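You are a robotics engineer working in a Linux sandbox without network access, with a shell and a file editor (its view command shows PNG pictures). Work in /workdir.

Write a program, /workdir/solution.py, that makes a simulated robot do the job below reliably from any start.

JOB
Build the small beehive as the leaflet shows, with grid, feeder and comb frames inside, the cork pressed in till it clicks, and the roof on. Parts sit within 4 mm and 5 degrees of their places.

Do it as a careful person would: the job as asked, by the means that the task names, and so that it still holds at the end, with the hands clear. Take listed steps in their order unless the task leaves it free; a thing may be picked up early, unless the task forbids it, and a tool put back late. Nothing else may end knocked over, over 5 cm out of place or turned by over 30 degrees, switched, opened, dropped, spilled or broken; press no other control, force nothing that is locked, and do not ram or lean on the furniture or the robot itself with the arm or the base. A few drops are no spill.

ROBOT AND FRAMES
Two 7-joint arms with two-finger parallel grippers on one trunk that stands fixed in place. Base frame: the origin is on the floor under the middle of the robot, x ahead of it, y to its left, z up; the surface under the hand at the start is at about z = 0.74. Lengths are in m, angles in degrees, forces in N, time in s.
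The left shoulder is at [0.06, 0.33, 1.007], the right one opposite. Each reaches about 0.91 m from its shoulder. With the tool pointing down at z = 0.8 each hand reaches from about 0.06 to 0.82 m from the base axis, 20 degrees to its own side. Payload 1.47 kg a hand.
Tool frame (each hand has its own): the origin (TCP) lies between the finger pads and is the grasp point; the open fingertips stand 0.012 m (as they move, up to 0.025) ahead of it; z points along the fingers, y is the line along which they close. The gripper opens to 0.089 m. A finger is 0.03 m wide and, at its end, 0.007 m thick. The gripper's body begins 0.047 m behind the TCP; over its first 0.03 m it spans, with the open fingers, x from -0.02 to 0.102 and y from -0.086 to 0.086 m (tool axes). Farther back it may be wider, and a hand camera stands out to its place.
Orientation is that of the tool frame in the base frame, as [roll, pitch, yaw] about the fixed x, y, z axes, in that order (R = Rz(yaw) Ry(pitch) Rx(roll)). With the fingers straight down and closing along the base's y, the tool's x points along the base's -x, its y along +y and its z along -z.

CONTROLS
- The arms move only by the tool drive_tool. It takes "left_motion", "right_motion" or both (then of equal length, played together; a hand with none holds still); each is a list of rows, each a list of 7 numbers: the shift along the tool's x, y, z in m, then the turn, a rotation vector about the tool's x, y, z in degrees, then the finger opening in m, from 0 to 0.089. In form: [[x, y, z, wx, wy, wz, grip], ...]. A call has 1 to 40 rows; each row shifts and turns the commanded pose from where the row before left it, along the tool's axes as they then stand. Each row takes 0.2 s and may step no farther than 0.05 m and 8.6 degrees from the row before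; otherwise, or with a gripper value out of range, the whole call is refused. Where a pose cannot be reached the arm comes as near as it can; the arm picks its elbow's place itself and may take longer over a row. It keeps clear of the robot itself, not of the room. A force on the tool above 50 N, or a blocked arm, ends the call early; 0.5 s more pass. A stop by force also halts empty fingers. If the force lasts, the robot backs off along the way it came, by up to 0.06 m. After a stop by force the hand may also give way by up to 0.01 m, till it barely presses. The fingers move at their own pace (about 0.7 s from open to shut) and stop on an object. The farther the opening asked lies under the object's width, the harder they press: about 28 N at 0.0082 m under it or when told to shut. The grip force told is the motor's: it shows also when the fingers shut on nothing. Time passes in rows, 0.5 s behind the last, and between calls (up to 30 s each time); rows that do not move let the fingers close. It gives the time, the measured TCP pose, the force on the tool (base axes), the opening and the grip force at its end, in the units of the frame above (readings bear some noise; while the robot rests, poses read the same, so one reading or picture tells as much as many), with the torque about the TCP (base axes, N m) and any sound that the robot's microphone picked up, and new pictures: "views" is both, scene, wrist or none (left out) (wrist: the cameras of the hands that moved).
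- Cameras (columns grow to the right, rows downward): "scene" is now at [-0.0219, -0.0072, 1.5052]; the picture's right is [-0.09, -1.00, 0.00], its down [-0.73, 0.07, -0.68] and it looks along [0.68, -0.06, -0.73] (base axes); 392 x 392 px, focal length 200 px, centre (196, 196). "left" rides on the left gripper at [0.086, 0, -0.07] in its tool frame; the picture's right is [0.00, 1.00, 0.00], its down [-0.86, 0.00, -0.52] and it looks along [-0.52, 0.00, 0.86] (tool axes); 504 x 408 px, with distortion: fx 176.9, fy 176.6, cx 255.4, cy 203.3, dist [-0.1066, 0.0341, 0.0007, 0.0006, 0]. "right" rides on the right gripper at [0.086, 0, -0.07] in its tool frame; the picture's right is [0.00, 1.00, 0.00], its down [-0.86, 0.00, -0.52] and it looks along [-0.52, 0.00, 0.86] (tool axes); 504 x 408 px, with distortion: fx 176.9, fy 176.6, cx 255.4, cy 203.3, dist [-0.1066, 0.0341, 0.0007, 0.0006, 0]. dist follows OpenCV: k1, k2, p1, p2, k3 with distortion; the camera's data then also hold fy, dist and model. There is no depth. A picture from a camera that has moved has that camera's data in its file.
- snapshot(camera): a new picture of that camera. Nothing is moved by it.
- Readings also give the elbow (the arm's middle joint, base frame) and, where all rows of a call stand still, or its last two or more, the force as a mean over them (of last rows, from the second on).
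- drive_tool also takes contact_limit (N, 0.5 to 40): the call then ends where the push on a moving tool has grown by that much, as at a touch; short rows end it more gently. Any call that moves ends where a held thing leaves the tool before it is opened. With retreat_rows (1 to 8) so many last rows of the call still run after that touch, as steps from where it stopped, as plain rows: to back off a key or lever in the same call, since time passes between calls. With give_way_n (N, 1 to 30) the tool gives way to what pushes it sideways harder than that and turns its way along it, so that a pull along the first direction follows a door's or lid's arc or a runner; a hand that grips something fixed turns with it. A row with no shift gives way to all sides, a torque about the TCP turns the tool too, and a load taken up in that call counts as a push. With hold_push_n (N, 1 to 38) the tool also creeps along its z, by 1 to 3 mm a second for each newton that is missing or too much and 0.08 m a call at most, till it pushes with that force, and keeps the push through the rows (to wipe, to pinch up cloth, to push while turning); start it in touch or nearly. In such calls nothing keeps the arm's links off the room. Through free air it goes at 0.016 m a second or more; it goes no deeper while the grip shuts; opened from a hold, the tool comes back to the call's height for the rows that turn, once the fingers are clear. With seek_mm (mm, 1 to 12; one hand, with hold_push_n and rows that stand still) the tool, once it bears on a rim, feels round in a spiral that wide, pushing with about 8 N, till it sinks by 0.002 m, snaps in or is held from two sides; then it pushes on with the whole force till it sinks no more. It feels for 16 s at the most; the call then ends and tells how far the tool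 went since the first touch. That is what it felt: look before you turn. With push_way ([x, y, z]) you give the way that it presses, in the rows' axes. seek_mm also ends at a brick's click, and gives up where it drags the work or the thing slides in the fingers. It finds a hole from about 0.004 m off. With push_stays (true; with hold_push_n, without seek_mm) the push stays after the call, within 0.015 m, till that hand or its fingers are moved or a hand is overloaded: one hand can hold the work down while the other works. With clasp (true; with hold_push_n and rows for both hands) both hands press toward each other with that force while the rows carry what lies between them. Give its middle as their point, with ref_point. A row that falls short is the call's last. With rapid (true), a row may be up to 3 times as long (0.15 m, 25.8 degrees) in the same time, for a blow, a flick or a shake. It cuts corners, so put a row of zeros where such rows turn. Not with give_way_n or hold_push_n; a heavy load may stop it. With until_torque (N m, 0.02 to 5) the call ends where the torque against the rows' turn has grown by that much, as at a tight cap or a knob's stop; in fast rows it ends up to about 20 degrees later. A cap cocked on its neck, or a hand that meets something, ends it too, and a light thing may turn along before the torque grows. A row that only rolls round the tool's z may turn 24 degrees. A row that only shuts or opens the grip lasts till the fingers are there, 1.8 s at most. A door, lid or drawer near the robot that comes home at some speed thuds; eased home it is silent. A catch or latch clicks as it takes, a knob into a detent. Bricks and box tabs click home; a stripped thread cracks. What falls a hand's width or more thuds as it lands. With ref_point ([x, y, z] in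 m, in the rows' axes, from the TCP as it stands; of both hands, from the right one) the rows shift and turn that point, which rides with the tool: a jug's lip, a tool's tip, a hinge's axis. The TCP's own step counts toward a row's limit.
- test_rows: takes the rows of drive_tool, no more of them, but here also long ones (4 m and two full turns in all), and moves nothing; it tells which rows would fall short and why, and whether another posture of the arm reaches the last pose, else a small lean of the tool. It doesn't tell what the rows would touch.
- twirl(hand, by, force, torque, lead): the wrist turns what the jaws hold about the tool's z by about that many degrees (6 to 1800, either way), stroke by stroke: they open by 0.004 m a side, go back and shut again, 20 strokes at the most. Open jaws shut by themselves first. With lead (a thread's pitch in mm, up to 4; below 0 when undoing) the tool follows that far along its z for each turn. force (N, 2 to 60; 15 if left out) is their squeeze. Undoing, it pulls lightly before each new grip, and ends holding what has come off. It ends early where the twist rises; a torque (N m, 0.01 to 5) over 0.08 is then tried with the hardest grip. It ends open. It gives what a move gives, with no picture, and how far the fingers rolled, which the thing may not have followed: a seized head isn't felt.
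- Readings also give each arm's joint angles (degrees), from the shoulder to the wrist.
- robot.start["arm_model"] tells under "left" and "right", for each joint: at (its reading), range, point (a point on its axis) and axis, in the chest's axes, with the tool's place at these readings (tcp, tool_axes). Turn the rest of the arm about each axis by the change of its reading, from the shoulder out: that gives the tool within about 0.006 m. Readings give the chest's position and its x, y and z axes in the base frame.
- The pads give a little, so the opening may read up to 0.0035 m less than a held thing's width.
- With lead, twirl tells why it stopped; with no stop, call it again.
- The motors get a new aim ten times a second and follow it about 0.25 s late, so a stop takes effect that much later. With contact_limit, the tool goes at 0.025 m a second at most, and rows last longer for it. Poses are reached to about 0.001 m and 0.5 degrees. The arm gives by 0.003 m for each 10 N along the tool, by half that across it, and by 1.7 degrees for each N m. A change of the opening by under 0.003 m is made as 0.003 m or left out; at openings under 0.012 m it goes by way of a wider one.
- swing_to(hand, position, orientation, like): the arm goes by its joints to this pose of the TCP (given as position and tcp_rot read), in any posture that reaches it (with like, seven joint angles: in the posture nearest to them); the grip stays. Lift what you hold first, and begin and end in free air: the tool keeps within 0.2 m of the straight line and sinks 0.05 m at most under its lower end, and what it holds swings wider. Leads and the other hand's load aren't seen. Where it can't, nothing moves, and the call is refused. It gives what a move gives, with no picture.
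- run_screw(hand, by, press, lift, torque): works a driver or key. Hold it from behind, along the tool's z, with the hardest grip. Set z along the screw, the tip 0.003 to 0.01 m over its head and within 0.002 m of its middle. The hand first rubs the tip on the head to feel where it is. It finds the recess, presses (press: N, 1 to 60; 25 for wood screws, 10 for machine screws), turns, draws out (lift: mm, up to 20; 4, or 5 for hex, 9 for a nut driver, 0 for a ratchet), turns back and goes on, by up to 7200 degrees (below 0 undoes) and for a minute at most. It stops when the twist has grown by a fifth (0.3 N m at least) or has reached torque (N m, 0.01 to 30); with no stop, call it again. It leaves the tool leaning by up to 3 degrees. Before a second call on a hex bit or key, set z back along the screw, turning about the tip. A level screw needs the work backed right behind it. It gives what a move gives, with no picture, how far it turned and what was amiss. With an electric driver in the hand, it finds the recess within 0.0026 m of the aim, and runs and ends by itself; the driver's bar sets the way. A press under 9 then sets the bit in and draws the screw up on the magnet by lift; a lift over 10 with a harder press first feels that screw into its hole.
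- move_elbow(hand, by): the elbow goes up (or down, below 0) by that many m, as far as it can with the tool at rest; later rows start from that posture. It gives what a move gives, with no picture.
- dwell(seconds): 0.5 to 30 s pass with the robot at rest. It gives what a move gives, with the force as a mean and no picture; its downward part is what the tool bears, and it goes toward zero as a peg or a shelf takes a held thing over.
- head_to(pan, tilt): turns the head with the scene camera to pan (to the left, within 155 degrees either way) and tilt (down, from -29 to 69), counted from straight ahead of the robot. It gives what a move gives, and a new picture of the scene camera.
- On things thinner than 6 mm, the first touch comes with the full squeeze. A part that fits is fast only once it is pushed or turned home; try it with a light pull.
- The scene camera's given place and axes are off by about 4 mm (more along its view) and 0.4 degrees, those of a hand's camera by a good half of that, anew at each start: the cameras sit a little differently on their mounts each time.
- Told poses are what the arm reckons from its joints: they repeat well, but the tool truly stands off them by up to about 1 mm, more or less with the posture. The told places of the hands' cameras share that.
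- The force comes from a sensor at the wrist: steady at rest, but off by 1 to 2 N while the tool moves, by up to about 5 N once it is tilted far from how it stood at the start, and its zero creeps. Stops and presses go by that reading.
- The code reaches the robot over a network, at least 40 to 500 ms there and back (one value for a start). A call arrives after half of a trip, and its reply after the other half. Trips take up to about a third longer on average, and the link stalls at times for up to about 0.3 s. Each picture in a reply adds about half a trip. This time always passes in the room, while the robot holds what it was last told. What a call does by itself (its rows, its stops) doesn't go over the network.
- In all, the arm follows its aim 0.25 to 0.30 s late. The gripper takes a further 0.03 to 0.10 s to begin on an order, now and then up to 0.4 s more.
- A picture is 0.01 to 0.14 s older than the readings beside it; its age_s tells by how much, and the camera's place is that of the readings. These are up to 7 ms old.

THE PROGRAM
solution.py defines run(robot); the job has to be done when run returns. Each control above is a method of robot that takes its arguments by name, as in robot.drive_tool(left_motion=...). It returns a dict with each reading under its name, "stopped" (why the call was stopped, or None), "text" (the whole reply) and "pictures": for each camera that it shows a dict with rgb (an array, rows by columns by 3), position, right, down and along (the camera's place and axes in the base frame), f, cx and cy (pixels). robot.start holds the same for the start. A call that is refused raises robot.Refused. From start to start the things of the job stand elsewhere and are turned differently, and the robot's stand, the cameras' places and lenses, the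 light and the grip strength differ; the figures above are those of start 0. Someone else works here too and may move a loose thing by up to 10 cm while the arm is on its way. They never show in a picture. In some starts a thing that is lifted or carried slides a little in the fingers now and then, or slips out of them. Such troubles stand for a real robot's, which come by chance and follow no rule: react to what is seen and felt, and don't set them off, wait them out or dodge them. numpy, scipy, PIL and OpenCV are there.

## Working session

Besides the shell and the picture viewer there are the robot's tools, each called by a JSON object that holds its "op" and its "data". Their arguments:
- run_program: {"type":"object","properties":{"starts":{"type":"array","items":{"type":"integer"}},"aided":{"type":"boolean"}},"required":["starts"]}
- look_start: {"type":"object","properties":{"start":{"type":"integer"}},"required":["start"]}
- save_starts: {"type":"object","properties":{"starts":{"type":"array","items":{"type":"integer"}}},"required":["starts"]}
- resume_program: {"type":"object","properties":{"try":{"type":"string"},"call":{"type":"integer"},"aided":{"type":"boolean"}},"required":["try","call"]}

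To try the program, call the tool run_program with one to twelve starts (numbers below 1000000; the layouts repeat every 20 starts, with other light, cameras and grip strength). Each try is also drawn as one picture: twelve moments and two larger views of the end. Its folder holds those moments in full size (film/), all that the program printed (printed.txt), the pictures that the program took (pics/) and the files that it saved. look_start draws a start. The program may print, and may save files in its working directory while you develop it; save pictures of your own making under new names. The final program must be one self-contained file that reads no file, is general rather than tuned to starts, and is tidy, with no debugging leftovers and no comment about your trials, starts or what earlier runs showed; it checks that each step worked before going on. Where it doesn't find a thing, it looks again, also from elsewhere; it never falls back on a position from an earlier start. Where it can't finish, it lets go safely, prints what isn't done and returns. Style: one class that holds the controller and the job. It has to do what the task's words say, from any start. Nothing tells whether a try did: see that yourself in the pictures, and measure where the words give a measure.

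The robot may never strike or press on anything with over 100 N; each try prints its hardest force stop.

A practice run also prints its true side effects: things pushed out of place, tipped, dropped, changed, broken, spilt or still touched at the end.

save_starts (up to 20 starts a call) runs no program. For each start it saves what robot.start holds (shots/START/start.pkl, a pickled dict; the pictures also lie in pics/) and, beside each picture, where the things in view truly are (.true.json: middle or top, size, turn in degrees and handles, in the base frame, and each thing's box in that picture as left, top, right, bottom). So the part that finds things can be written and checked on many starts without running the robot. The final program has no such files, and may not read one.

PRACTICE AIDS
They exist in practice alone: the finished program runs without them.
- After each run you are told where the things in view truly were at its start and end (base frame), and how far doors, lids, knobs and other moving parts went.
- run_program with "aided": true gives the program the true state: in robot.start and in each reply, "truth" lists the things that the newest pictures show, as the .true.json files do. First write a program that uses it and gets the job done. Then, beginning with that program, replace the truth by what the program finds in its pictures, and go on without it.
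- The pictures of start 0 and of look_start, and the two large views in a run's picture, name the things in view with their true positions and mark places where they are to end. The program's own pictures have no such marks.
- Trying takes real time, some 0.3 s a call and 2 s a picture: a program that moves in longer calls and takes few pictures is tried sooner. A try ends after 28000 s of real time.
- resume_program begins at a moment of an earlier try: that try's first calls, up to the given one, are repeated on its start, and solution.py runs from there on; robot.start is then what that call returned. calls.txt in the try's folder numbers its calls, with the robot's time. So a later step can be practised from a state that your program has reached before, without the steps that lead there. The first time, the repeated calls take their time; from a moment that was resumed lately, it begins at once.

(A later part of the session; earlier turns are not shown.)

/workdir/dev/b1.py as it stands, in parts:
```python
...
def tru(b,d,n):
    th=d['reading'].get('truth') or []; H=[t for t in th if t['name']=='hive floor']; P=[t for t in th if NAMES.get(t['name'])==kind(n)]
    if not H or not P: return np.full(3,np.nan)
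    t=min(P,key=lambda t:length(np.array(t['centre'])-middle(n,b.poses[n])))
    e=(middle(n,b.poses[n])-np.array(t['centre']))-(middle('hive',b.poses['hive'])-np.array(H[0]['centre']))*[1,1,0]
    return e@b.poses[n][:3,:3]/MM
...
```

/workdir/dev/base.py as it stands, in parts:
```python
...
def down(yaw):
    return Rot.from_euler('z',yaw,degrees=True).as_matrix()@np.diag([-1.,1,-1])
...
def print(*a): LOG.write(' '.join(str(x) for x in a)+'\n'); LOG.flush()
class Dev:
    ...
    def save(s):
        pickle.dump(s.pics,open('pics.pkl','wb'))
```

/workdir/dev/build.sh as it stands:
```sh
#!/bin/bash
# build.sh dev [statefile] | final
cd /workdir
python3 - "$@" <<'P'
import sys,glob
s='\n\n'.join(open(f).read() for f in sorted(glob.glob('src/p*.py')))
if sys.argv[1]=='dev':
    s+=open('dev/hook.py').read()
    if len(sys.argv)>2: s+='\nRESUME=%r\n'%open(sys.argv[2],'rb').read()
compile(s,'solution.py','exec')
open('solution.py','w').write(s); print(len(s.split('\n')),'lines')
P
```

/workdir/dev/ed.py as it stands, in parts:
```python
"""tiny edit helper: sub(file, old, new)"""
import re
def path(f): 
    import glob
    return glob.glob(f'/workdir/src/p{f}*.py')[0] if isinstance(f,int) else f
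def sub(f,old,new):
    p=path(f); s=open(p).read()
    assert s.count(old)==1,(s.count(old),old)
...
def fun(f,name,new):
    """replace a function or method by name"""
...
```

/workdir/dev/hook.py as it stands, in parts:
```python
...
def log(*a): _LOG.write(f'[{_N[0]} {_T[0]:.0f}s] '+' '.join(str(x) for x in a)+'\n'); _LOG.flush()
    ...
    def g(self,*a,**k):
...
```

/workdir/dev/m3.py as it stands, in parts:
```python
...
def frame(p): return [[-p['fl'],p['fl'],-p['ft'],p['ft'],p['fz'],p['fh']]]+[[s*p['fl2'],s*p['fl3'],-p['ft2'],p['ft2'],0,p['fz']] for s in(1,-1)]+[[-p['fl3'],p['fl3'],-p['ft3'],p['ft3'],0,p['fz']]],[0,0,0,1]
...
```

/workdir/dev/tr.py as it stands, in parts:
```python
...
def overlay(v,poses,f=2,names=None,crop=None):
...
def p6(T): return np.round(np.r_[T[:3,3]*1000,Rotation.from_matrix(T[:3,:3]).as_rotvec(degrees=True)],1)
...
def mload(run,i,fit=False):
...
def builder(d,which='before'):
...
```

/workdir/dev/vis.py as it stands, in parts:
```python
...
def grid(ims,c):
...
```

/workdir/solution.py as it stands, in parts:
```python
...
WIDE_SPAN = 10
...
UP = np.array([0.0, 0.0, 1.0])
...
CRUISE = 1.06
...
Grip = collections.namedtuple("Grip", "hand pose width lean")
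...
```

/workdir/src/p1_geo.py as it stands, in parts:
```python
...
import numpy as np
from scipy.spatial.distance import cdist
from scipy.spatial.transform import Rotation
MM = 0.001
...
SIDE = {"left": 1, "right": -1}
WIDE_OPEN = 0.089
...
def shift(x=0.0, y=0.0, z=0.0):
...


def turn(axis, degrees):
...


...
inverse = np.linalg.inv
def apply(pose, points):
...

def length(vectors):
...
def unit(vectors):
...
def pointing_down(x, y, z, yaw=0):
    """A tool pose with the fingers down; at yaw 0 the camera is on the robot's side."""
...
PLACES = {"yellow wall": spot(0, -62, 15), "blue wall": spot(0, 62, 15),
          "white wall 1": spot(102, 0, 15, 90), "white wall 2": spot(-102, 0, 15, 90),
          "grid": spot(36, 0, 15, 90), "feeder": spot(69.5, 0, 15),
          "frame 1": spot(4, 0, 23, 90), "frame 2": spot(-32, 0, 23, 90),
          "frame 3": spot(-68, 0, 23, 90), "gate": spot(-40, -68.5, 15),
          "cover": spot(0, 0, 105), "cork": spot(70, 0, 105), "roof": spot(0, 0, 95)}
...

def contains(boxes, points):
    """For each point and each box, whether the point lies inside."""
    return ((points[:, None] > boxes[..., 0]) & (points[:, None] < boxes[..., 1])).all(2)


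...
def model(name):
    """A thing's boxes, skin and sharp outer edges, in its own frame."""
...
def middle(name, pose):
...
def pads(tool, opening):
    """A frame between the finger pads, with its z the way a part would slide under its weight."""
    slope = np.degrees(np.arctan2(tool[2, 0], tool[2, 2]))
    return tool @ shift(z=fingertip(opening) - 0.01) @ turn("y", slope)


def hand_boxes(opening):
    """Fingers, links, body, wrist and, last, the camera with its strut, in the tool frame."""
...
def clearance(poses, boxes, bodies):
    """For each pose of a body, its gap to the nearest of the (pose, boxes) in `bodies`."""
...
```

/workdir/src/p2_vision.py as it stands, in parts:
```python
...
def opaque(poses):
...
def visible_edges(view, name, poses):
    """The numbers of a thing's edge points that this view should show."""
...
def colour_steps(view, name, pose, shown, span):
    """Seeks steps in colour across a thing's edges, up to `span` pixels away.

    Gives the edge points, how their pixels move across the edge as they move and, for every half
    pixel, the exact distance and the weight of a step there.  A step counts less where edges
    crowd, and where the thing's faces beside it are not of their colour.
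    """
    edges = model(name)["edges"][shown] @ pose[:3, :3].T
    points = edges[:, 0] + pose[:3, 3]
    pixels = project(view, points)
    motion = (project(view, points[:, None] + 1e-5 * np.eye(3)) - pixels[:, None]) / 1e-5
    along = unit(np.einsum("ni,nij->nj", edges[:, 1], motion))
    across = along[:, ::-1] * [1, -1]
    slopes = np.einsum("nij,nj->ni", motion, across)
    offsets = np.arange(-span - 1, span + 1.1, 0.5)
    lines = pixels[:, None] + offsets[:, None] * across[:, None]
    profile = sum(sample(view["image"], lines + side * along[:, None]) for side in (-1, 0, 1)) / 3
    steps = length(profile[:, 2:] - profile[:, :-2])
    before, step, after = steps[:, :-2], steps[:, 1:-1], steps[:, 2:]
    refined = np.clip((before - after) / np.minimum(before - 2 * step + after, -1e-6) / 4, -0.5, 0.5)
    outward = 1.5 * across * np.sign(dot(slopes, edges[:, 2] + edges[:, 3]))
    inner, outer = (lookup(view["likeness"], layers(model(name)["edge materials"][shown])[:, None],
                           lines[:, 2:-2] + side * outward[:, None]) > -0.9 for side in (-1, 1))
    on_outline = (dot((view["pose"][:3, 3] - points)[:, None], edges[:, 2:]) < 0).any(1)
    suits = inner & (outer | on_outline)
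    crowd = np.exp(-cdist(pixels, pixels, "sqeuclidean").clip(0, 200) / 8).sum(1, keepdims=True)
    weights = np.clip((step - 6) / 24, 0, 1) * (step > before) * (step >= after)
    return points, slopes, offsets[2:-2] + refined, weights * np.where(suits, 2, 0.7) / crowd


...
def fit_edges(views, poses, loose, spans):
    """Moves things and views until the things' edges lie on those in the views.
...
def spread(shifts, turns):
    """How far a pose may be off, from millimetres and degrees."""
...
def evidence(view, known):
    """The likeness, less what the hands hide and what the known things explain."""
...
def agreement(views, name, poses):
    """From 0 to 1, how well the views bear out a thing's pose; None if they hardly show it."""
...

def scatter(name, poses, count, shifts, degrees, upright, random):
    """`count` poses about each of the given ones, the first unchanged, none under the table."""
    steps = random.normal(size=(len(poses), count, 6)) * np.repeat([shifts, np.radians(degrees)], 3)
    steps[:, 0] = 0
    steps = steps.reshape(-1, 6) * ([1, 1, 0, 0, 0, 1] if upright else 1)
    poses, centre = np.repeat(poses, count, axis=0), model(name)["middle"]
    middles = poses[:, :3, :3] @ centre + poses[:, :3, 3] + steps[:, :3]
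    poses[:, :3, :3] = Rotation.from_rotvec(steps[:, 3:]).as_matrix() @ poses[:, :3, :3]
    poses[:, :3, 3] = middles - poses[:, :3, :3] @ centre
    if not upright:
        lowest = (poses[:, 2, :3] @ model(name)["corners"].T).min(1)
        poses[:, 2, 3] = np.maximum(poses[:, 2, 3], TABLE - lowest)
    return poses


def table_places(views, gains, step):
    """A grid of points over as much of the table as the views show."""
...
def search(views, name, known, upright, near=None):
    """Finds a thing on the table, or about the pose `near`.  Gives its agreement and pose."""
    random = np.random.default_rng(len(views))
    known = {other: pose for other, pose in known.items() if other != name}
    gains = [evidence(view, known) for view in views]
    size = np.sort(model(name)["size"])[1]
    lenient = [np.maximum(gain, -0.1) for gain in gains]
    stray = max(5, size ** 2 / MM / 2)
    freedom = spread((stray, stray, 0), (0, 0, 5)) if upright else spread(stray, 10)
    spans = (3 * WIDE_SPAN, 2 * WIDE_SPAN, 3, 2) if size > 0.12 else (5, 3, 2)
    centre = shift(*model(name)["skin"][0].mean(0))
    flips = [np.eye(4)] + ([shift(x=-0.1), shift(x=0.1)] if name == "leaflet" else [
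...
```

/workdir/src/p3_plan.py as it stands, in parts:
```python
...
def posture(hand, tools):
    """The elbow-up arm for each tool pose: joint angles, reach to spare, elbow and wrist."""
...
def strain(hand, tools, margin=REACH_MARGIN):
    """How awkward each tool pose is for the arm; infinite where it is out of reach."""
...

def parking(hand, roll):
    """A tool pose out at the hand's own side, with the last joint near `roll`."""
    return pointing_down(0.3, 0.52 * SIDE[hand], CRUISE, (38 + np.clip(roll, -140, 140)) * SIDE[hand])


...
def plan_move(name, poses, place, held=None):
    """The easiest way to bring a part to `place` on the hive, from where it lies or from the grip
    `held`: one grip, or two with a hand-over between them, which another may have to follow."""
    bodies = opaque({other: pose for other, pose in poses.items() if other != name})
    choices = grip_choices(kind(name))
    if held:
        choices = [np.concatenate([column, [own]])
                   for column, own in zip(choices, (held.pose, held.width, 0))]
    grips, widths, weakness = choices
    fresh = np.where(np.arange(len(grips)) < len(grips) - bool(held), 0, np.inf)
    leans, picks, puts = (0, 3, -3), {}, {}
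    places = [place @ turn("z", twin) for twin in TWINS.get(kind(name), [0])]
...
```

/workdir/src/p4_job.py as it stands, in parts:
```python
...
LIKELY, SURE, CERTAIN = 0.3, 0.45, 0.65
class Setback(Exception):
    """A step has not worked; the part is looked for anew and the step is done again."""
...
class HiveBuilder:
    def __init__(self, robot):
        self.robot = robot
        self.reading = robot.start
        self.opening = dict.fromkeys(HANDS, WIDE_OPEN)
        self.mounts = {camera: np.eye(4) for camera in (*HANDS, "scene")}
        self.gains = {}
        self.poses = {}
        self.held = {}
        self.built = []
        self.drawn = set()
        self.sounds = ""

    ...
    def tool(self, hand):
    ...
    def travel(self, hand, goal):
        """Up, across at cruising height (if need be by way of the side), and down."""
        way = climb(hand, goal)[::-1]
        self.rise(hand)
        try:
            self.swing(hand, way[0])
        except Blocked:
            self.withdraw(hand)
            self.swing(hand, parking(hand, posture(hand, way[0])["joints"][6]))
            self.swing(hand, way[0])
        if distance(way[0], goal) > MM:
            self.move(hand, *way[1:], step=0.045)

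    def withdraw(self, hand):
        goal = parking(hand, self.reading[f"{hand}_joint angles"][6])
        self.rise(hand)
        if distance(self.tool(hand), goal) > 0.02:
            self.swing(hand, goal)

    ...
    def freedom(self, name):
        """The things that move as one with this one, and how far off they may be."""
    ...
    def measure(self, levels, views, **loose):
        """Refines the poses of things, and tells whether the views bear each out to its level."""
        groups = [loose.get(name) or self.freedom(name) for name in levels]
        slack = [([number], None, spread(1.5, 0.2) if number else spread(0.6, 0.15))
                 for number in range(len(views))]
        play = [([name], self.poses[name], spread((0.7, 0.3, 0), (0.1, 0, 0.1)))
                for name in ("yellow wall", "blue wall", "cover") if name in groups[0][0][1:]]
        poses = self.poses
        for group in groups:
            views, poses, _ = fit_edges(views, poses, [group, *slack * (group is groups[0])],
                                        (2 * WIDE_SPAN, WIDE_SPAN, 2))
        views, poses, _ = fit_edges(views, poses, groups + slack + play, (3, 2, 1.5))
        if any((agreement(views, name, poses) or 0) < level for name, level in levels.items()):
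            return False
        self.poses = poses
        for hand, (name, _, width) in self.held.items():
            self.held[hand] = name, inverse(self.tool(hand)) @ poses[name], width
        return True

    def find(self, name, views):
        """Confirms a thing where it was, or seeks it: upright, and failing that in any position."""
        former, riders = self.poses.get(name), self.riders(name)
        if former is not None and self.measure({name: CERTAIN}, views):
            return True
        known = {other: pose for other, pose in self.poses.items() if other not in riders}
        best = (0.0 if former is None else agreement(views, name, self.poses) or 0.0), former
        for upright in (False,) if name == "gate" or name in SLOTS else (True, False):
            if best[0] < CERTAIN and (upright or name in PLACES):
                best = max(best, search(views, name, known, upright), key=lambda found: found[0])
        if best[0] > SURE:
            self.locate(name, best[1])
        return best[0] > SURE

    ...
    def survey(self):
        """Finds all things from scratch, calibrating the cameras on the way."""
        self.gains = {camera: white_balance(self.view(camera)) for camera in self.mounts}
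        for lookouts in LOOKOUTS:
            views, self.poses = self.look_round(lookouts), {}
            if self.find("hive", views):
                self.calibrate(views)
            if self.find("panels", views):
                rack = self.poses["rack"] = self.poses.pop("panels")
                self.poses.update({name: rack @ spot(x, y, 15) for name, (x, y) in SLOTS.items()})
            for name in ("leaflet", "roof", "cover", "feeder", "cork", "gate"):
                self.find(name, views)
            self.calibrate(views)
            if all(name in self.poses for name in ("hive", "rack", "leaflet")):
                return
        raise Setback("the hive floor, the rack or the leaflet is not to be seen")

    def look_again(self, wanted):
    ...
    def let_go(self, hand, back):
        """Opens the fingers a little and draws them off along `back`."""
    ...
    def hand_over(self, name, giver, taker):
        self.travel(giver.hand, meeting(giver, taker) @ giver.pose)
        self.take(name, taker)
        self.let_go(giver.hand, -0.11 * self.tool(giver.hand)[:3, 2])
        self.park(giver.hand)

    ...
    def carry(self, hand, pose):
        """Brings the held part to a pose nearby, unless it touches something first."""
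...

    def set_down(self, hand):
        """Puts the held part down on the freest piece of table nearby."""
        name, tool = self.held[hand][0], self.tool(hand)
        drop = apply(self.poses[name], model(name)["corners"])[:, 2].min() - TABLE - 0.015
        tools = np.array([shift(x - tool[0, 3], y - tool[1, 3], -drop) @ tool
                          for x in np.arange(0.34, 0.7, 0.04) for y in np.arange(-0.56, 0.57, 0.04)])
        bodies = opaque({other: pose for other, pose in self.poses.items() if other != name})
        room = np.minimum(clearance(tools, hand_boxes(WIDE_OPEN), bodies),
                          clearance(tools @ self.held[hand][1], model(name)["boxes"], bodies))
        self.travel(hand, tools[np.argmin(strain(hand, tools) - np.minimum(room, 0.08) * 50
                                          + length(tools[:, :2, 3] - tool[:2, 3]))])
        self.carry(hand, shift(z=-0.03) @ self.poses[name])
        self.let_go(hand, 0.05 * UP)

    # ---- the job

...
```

View /workdir/view/a.png

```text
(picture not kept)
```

```bash
cd /workdir/dev && export OMP_NUM_THREADS=1 OPENBLAS_NUM_THREADS=1 && cat > q8.py <<'E'
from tr import *
d=mload('014_start4',40); b=builder(d); V=d['views']; n='frame 1'
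V,P,_=fit_edges(V,b.poses,[b.freedom('hive')]+[([k],None,spread(1.5,.2) if k else spread(.6,.15)) for k in (0,1)],(20,10,2))
for dz in (-12,-9,-6,-3,0,3,6,9,12):
    Q={**P,n:shift(z=dz*MM)@P[n]}
    _,F,_=fit_edges(V,Q,[b.freedom(n)],(3,2,1.5))
    sc=[]
    for v in V:
        e=visible_edges(v,n,F); _,_,mi,w=colour_steps(v,n,F[n],e,2); sc.append(((w*np.exp(-(mi/.7)**2/2)).sum().round(1),len(e),round(agreement([v],n,F) or 0,2)))
    print(dz,p6(inverse(P[n])@F[n]),round(agreement(V,n,F),2),*[f'{a:.0f}/{b_}/{c}' for a,b_,c in sc])
    if dz==0: vis.save('a',vis.grid([overlay(V[1],F,7,[n],(800,700)),overlay(V[0],F,3,[n],(800,700))],2))
E
python3 q8.py
```

```text
-12 [ 0. -0. -9. -0. -0.  0.] 0.56 35/96/0.5 35/304/0.55
-9 [-0.  -0.  -8.9 -0.   0.   0. ] 0.56 35/94/0.49 34/304/0.55
-6 [-0.1 -0.  -8.9 -0.   0.1  0. ] 0.58 35/94/0.49 35/304/0.58
-3 [ 0.6 -0.  -8.9 -0.  -1.8  0. ] 0.56 47/103/0.55 30/305/0.53
0 [-0.1  0.   0.2 -0.  -0.   0. ] 0.69 26/100/0.53 37/304/0.75
3 [ 0.1  0.   0.3 -0.  -0.1  0. ] 0.69 27/100/0.52 38/304/0.75
6 [ 0.4  0.   9.1 -0.  -0.4  0. ] 0.52 42/104/0.54 33/300/0.51
9 [ 0.5  0.   9.2 -0.  -0.4  0. ] 0.53 42/104/0.54 33/300/0.52
12 [ 0.2  0.   9.3 -0.  -0.2  0. ] 0.49 40/104/0.45 34/300/0.5
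```

View /workdir/view/a.png

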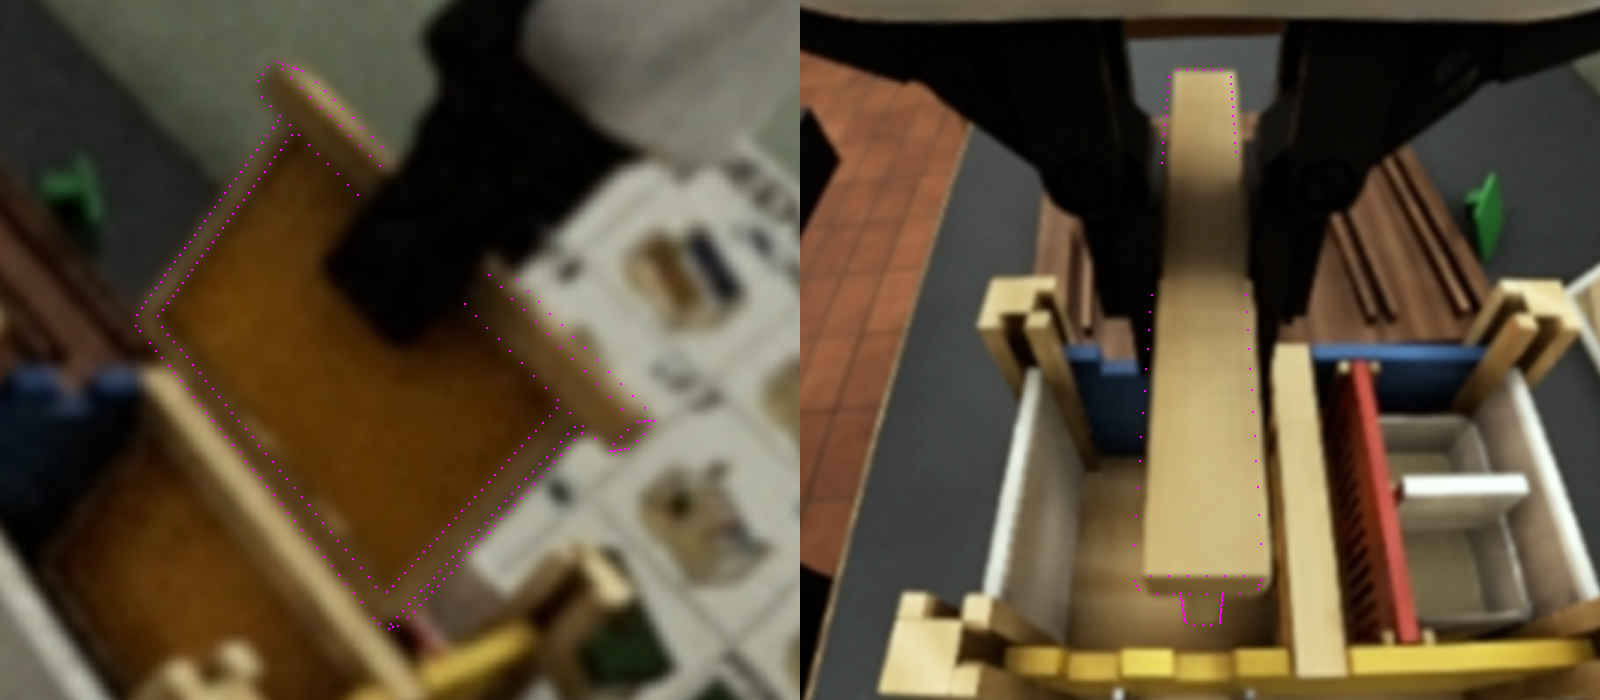

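```bash
cd /workdir/dev && export OMP_NUM_THREADS=1 OPENBLAS_NUM_THREADS=1 && cat > b2.py <<'E'
"""replay in-hand sights; optional artificial slides. prints error vs truth"""
from tr import *
import tr,re,os
from b1 import tru,S
for run in sys.argv[1:]:
    L=open(f'../runs/{run}/log.txt').read(); seen={}; out=[]; T=[]
    for i,c,n,rest in re.findall(r' m(\d+) (lr|rl|ls|rs) \| ([a-z ]+\d?) [01]\.\d\d \([^)]*\) \| hive ([^|\n]*)\n',L):
        if seen.get(n,0)>=2: continue
        d=mload(run,i); b=builder(d)
        if not b.held: continue
        (h,(nm,ih,w)),=b.held.items(); first=n not in seen; seen[n]=seen.get(n,0)+1
        if not first: ih=IH
        res=[]
        for dz,ang in ((0,0),(9,0),(18,3),(3,-10))[:4 if first else 1]:
            b=builder(d); F=pads(b.tool(h),w); b.poses[n]=F@shift(z=-dz*MM*np.sign(-F[2,2]))@turn('y',ang)@inverse(F)@b.tool(h)@ih
            t=time.time(); b.measure({'hive':.1,n:.1},d['views']); T.append(time.time()-t)
            if not res: IH=b.held[h][1]; P0=b.poses[n]; res.append(f'{tru(b,d,n).round(1)} {S[n]:.2f}')
            else: e=length(apply(P0,model(n)['corners'])-apply(b.poses[n],model(n)['corners'])).max()/MM; res.append('.' if e<1 else f'{e:.0f}({S[n]:.2f})')
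        out.append(('\n  '+f'{n:12s} m{i} ' if first else ' | ')+' '.join(res))
    print(run,f'{np.mean(T):.2f}s',''.join(out))
E
PYTHONPATH=. python3 - <<'E'
from ed import *
sub(2,'''    slopes = np.einsum("nij,nj->ni", motion, across)
''','''    slopes = np.einsum("nij,nj->ni", motion, across)
    coarse = np.maximum(length(slopes) * MM, 1)[:, None]
    across, slopes = across * coarse, slopes / coarse
''')
sub(2,'''edges, up to `span` pixels away.
''','''edges, up to `span` pixels (at least 1 mm each) away.
''')
sub(4,'''        poses = self.poses
        for group in groups:
            views, poses, _ = fit_edges(views, poses, [group, *slack * (group is groups[0])],
                                        (2 * WIDE_SPAN, WIDE_SPAN, 2))
''','''        poses = self.poses
        for name, group in zip(levels, groups):
            views, poses = refit(views, poses, name, [group, *slack * (group is groups[0])])
''')
sub(2,'''def scatter(''','''def refit(views, poses, name, loose):
    """Fits a thing nearby, unless the views bear it out clearly better farther off."""
    best = -1.0, views, poses
    for spans in ((4, 2), (WIDE_SPAN, 2), (2 * WIDE_SPAN, WIDE_SPAN, 2)):
        fitted = fit_edges(views, poses, loose, spans)[:2]
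        score = agreement(fitted[0], name, fitted[1]) or 0.0
        if score > best[0] + 0.03:
            best = score, *fitted
    return best[1:]


def scatter(''')
E
(python3 b2.py 014_start1 014_start4 > /tmp/o1 2>&1 & python3 b2.py 014_start8 011_start6 >/tmp/o2 2>&1; wait; cat /tmp/o1 /tmp/o2)
```

```text
014_start1 0.71s 
  yellow wall  m4 [-0.2  0.9  0.1] 0.86 . . . | [-1.4  0.8  0.4] 0.95
  blue wall    m9 [-0.2  1.3  0.5] 0.81 . . . | [-0.1  0.   0.3] 0.87
  white wall 1 m14 [ 0.5 -0.3  0.6] 0.98 . . . | [ 0.3 -0.1 -1.3] 0.94
  white wall 2 m19 [-0.5 -0.2  0.3] 0.94 . . . | [-0.2  0.3  0.3] 0.88
  grid         m24 [-0.5  0.3  0.4] 0.94 . . . | [-0.2 -0.1 -0.2] 0.86
  feeder       m29 [ 0.1 -0.1 -0.1] 0.94 . . . | [ 0.2 -0.   0.6] 0.69
  frame 1      m34 [-0.   0.4  0.3] 0.90 . . . | [-0.1  0.1 -0.3] 0.65
  frame 2      m39 [ 0.1  0.9 -0.4] 0.80 . . . | [-0.6  1.3 -0.1] 0.92
  frame 3      m44 [-0.3  0.4  0.3] 0.85 . . . | [-0.4  0.9 -0.1] 0.91
  gate         m51 [ 0.2  0.8 -0.1] 0.93 . . . | [ 0.5  1.1 -0.5] 0.95
  cover        m56 [-0.1 -0.3 -1. ] 0.91 . . . | [ 0.3 -0.4 -1.1] 0.90
  cork         m61 [ 0.3 -0.   0.1] 0.83 . 18(0.47) 5(0.84)
  roof         m65 [ 1.6  0.4 -0.6] 0.81 . . . | [ 1.8  0.7 -0.8] 0.84
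014_start4 0.68s 
  yellow wall  m4 [-0.5  0.5 -0.6] 0.89 . . . | [ 0.3 -0.2 -0.4] 0.88
  blue wall    m9 [-0.2  0.8  0.4] 0.78 . . . | [-0.1  0.5  0.3] 0.78
  white wall 1 m15 [ 0.8 -0.1  0. ] 0.90 2(0.88) . . | [0.9 0.3 3.9] 0.83
  white wall 2 m20 [-0.8 -0.7 -0.1] 0.87 . . . | [-1.2  0.5 -0.5] 0.81
  grid         m25 [0.5 0.2 0.2] 0.95 . . . | [ 0.7  0.3 -0.6] 0.88
  feeder       m30 [-0.5  0.6  0.4] 0.90 . . . | [-0.1  0.8 -0.3] 0.67
  frame 2      m35 [-0.9 -0.3  0. ] 0.87 . . . | [-0.5  0.2 -0.2] 0.72
  frame 1      m40 [ 0.5  1.3 -0.1] 0.76 . 14(0.55) . | [-1.5  0.9  0.4] 0.69
014_start8 0.65s 
  yellow wall  m4 [-0.4 -0.   0.3] 0.87 1(0.89) 1(0.89) 2(0.89) | [-0.  -0.  -0.6] 0.77
  blue wall    m9 [-0.1 -0.5  0.6] 0.88 . . . | [-0.2 -0.1  1.1] 0.90
  white wall 1 m14 [-0.8  0.   0.7] 0.98 . . . | [-1.3 -0.6  1.1] 0.97
  white wall 2 m19 [-0.  -0.1  0.7] 0.95 . . . | [ 0.9 -0.3  1. ] 0.93
  grid         m24 [-0.6 -0.4  0.9] 0.92 . 38(0.47) . | [ 0.2 -0.4 -0.6] 0.90
  feeder       m29 [ 0.5 -0.1  1. ] 0.94 . . . | [ 1.5  0.4 -0.5] 0.98
  frame 1      m34 [-0.3 -0.5  0. ] 0.93 . . . | [ 0.3 -0.4 -0.2] 0.73
  frame 2      m39 [-0.8 -0.6  0.2] 0.96 . . . | [ 0.1 -0.1 -0.4] 0.89
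011_start6 0.84s 
  gate         m10 [0.4 0.8 0.1] 0.95 . . . | [ 0.1  1.5 -0.3] 0.94
  cover        m59 [ 1.1  0.4 -1.3] 0.87 . . . | [ 0.4  0.4 -0.4] 0.84
  cork         m64 [ 0.5 -0.2 -1.1] 0.75 . 18(0.35) 11(0.55)
  roof         m69 [ 0.1  0.  -1. ] 0.81 . . .
```

```bash
cd /workdir/dev && export OMP_NUM_THREADS=1 OPENBLAS_NUM_THREADS=1 && PYTHONPATH=. python3 - <<'E'
from ed import *
fun(2,'refit','''
def refit(views, poses, name, loose):
    """Fits a thing nearby, unless the views bear it out better farther off, or slid along z."""
    (_, frame, freedom), best = loose[0], (-1.0, views, poses)
    for slide, *spans in ((0, 4), (0, WIDE_SPAN), (0, 2 * WIDE_SPAN, WIDE_SPAN), (2, WIDE_SPAN),
                          (4, WIDE_SPAN)):
        if slide and (best[0] > 0.8 or not freedom[2]):
            break
        start = shift(*frame[:3, 2] * slide * freedom[2]) @ poses[name]
        fitted = fit_edges(views, {**poses, name: start}, loose, (*spans, 2))[:2]
        score = agreement(fitted[0], name, fitted[1]) or 0.0
        if score > best[0] + 0.03:
            best = score, *fitted
    return best[1:]
''')
sub(3,'''def parking(hand, roll):
    """A tool pose out at the hand's own side, with the last joint near `roll`."""
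    return pointing_down(0.3, 0.52 * SIDE[hand], CRUISE, (38 + np.clip(roll, -140, 140)) * SIDE[hand])
''','''def parking(hand, roll, laden):
    """A tool pose at the hand's own side (over the table if laden), the last joint near `roll`."""
    return pointing_down(0.52 if laden else 0.3, 0.52 * SIDE[hand], CRUISE,
                         (30 + np.clip(roll, -135, 135)) * SIDE[hand])
''')
fun(3,'meeting','''
def elbow_room(places, table, poses):
    """How far each place on the table is from the table's edge and from the things on it."""
    edges = ConvexHull(table[:, :2]).equations
    things = np.vstack([apply(pose, model(name)["skin"][0]) for name, pose in poses.items()])
    return np.minimum(-(places[:, :2] @ edges[:, :2].T + edges[:, 2]).max(1),
                      cdist(places[:, :2], things[:, :2]).min(1))


def meeting(giver, taker, table, poses):
    """Where a part is held for a hand-over: over free table, each hand pointing in and down."""
    axes = {grip.hand: grip.pose[:3, 2] for grip in (giver, taker)}
    left, up = unit(axes["right"] - axes["left"]), -unit(axes["right"] + axes["left"])
    pose = np.eye(4)
    pose[:3, :3] = [np.cross(left, up), left, up]
    places = np.array(list(itertools.product(np.arange(0.42, 0.57, 0.02),
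                                             np.arange(-0.14, 0.15, 0.02), [CRUISE - 0.01])))
    choices = np.array([shift(*place) @ pose @ shift(*-giver.pose[:3, 3]) for place in places])
    costs = sum(np.minimum(strain(grip.hand, choices @ grip.pose), 99) for grip in (giver, taker))
    return choices[np.argmin(costs - 30 * elbow_room(places, table, poses))]
''')
sub(1,'from scipy.spatial.distance','from scipy.spatial import ConvexHull\nfrom scipy.spatial.distance')
sub(4,'''parking(hand, posture(hand, way[0])["joints"][6]))''','''parking(hand, posture(hand, way[0])["joints"][6], hand in self.held))''')
sub(4,'''self.reading[f"{hand}_joint angles"][6])''','''self.reading[f"{hand}_joint angles"][6], hand in self.held)''')
sub(4,'''        self.poses = {}
        self.held''','''        self.table = None
        self.poses = {}
        self.held''')
sub(4,'''            if all(name in self.poses for name in ("hive", "rack", "leaflet")):
                return
        raise Setback("the hive floor, the rack or the leaflet is not to be seen")
''','''            self.table = table_places(views, [evidence(view, {}) for view in views], 0.02)
            if {"hive", "rack", "leaflet"} <= set(self.poses):
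                break
        if not {"hive", "rack"} <= set(self.poses):
            raise Setback("the hive floor or the rack is not to be seen")
''')
sub(4,'''        self.travel(giver.hand, meeting(giver, taker) @ giver.pose)''','''        self.travel(giver.hand,
                    meeting(giver, taker, self.table, without(self.poses, name)) @ giver.pose)''')
fun(4,'set_down','''
    def set_down(self, hand):
        """Puts the held part down on the freest piece of table nearby."""
        name, tool = self.held[hand][0], self.tool(hand)
        others = without(self.poses, name)
        foot = np.append(middle(name, self.poses[name])[:2],
                         apply(self.poses[name], model(name)["corners"])[:, 2].min() - 0.02)
        tools = np.array([shift(*place - foot) @ tool for place in self.table])
        room = np.minimum(clearance(tools, hand_boxes(WIDE_OPEN), opaque(others)) + 0.08,
                          elbow_room(self.table, self.table, others))
        self.travel(hand, tools[np.argmin(strain(hand, tools) - 50 * np.minimum(room, 0.15)
                                          + length(self.table - foot))])
        self.carry(hand, shift(z=-0.045) @ self.poses[name])
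        self.let_go(hand, 0.05 * UP)
''')
sub(1,'''def contains(boxes''','''def without(poses, *names):
    return {name: pose for name, pose in poses.items() if name not in names}


def contains(boxes''')
sub(2,'''{other: pose for other, pose in known.items() if other != name}''','without(known, name)')
sub(3,'''{other: pose for other, pose in poses.items() if other != name}''','without(poses, name)')
sub(4,'''{other: pose for other, pose in self.poses.items() if other not in riders}''','without(self.poses, *riders)')
sub(4,'''                best = max(best, search(views, name, known, upright), key=lambda found: found[0])
''','''                found = search(views, name, known, upright)
                if found[0] > best[0] + (0.12 if best[0] > SURE and not upright else 0):
                    best = found
''')
E
(python3 b2.py 014_start4 > /tmp/o1 2>&1 & python3 b2.py 014_start8 011_start6 >/tmp/o2 2>&1; wait; cat /tmp/o1 /tmp/o2 | grep -v '\. \. \.')
cat > q9.py <<'E'
from tr import *
for run in sys.argv[1:]:
    d=mload(run,1); V=d['views']; T=table_places(V,[evidence(v,{}) for v in V],0.02); print(run,T[ConvexHull(T[:,:2]).vertices,:2].round(2).tolist())
d=mload('014_start1',49); b=builder(d); print(b.held.keys(), d['names'])
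V=mload('014_start1',1)['views']; T=table_places(V,[evidence(v,{}) for v in V],0.02)
(h,(n,ih,w)),=b.held.items(); p=plan_move(n,b.poses,PLACES[n],Grip(h,inverse(ih),w,0)); m=meeting(*p.grips,T,without(b.poses,n)); print(p6(m),[posture(g.hand,m@g.pose)['joints'].round() for g in p.grips])
E
python3 q9.py 014_start1 014_start2 014_start4 014_start8
```

```text
014_start4 0.64s 
  white wall 1 m15 [ 0.8 -0.1  0. ] 0.90 2(0.88) . . | [0.9 0.3 3.9] 0.83
  frame 1      m40 [ 0.5  1.3 -0.1] 0.76 . 14(0.55) . | [-1.5  0.9  0.4] 0.69
014_start8 0.63s 
  yellow wall  m4 [-0.4 -0.   0.3] 0.87 1(0.89) 1(0.89) 2(0.89) | [-0.  -0.  -0.6] 0.77
  grid         m24 [-0.6 -0.4  0.9] 0.92 . 38(0.47) . | [ 0.2 -0.4 -0.6] 0.90
011_start6 0.80s 
  cork         m64 [ 0.5 -0.2 -1.1] 0.75 . 18(0.35) 11(0.55)
014_start1 [[0.92, -0.66], [0.92, 0.56], [0.28, 0.56], [0.26, 0.54], [0.26, -0.74], [0.28, -0.76], [0.78, -0.76], [0.9, -0.74]]
014_start2 [[0.42, -0.76], [1.08, -0.76], [1.08, 0.54], [1.06, 0.56], [0.42, 0.56]]
014_start4 [[0.36, 0.56], [0.36, -0.44], [0.38, -0.76], [0.64, -0.78], [1.04, -0.78], [1.04, 0.4], [1.02, 0.54], [0.98, 0.56]]
014_start8 [[1.02, -0.74], [1.02, 0.56], [0.38, 0.56], [0.36, 0.28], [0.36, -0.7], [0.38, -0.74], [0.42, -0.76], [1.0, -0.76]]
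dict_keys(['left']) ['gate']
[ 418.2 -129.6 1020.7   29.4   40.4  -81.9] [array([ 43.,  -1.,   0., 118.,  49.,  41., -70.]), array([ -4., -26.,  -0., 133.,  45.,  80., 167.])]
```

```bash
cd /workdir/dev && export OMP_NUM_THREADS=1 OPENBLAS_NUM_THREADS=1 && PYTHONPATH=. python3 - <<'E'
from ed import *
sub(1,'np.arctan2(tool[2, 0], tool[2, 2])','np.arctan2(-tool[2, 0], -tool[2, 2])')
sub(3,'''    return pointing_down(0.52 if laden else 0.3, 0.52 * SIDE[hand], CRUISE,
                         (30 + np.clip(roll, -135, 135)) * SIDE[hand])
''','''    x, y, yaw = (0.52, 0.46, 16) if laden else (0.3, 0.52, 38)
    return pointing_down(x, y * SIDE[hand], CRUISE, (yaw + np.clip(roll, -140, 140)) * SIDE[hand])
''')
E
(python3 b2.py 014_start4 > /tmp/o1 2>&1 & python3 b2.py 014_start8 011_start6 >/tmp/o2 2>&1; wait; cat /tmp/o1 /tmp/o2 | grep -v '\. \. \.'); ./build.sh dev
```

```text
014_start4 0.71s 
  frame 1      m40 [ 0.5  1.3 -0.1] 0.76 . . 11(0.59) | [-1.5  0.9  0.4] 0.69
014_start8 0.65s 
  yellow wall  m4 [-0.4 -0.   0.3] 0.87 1(0.89) 1(0.89) 2(0.90) | [-0.  -0.  -0.6] 0.77
011_start6 0.87s 
1584 lines
```

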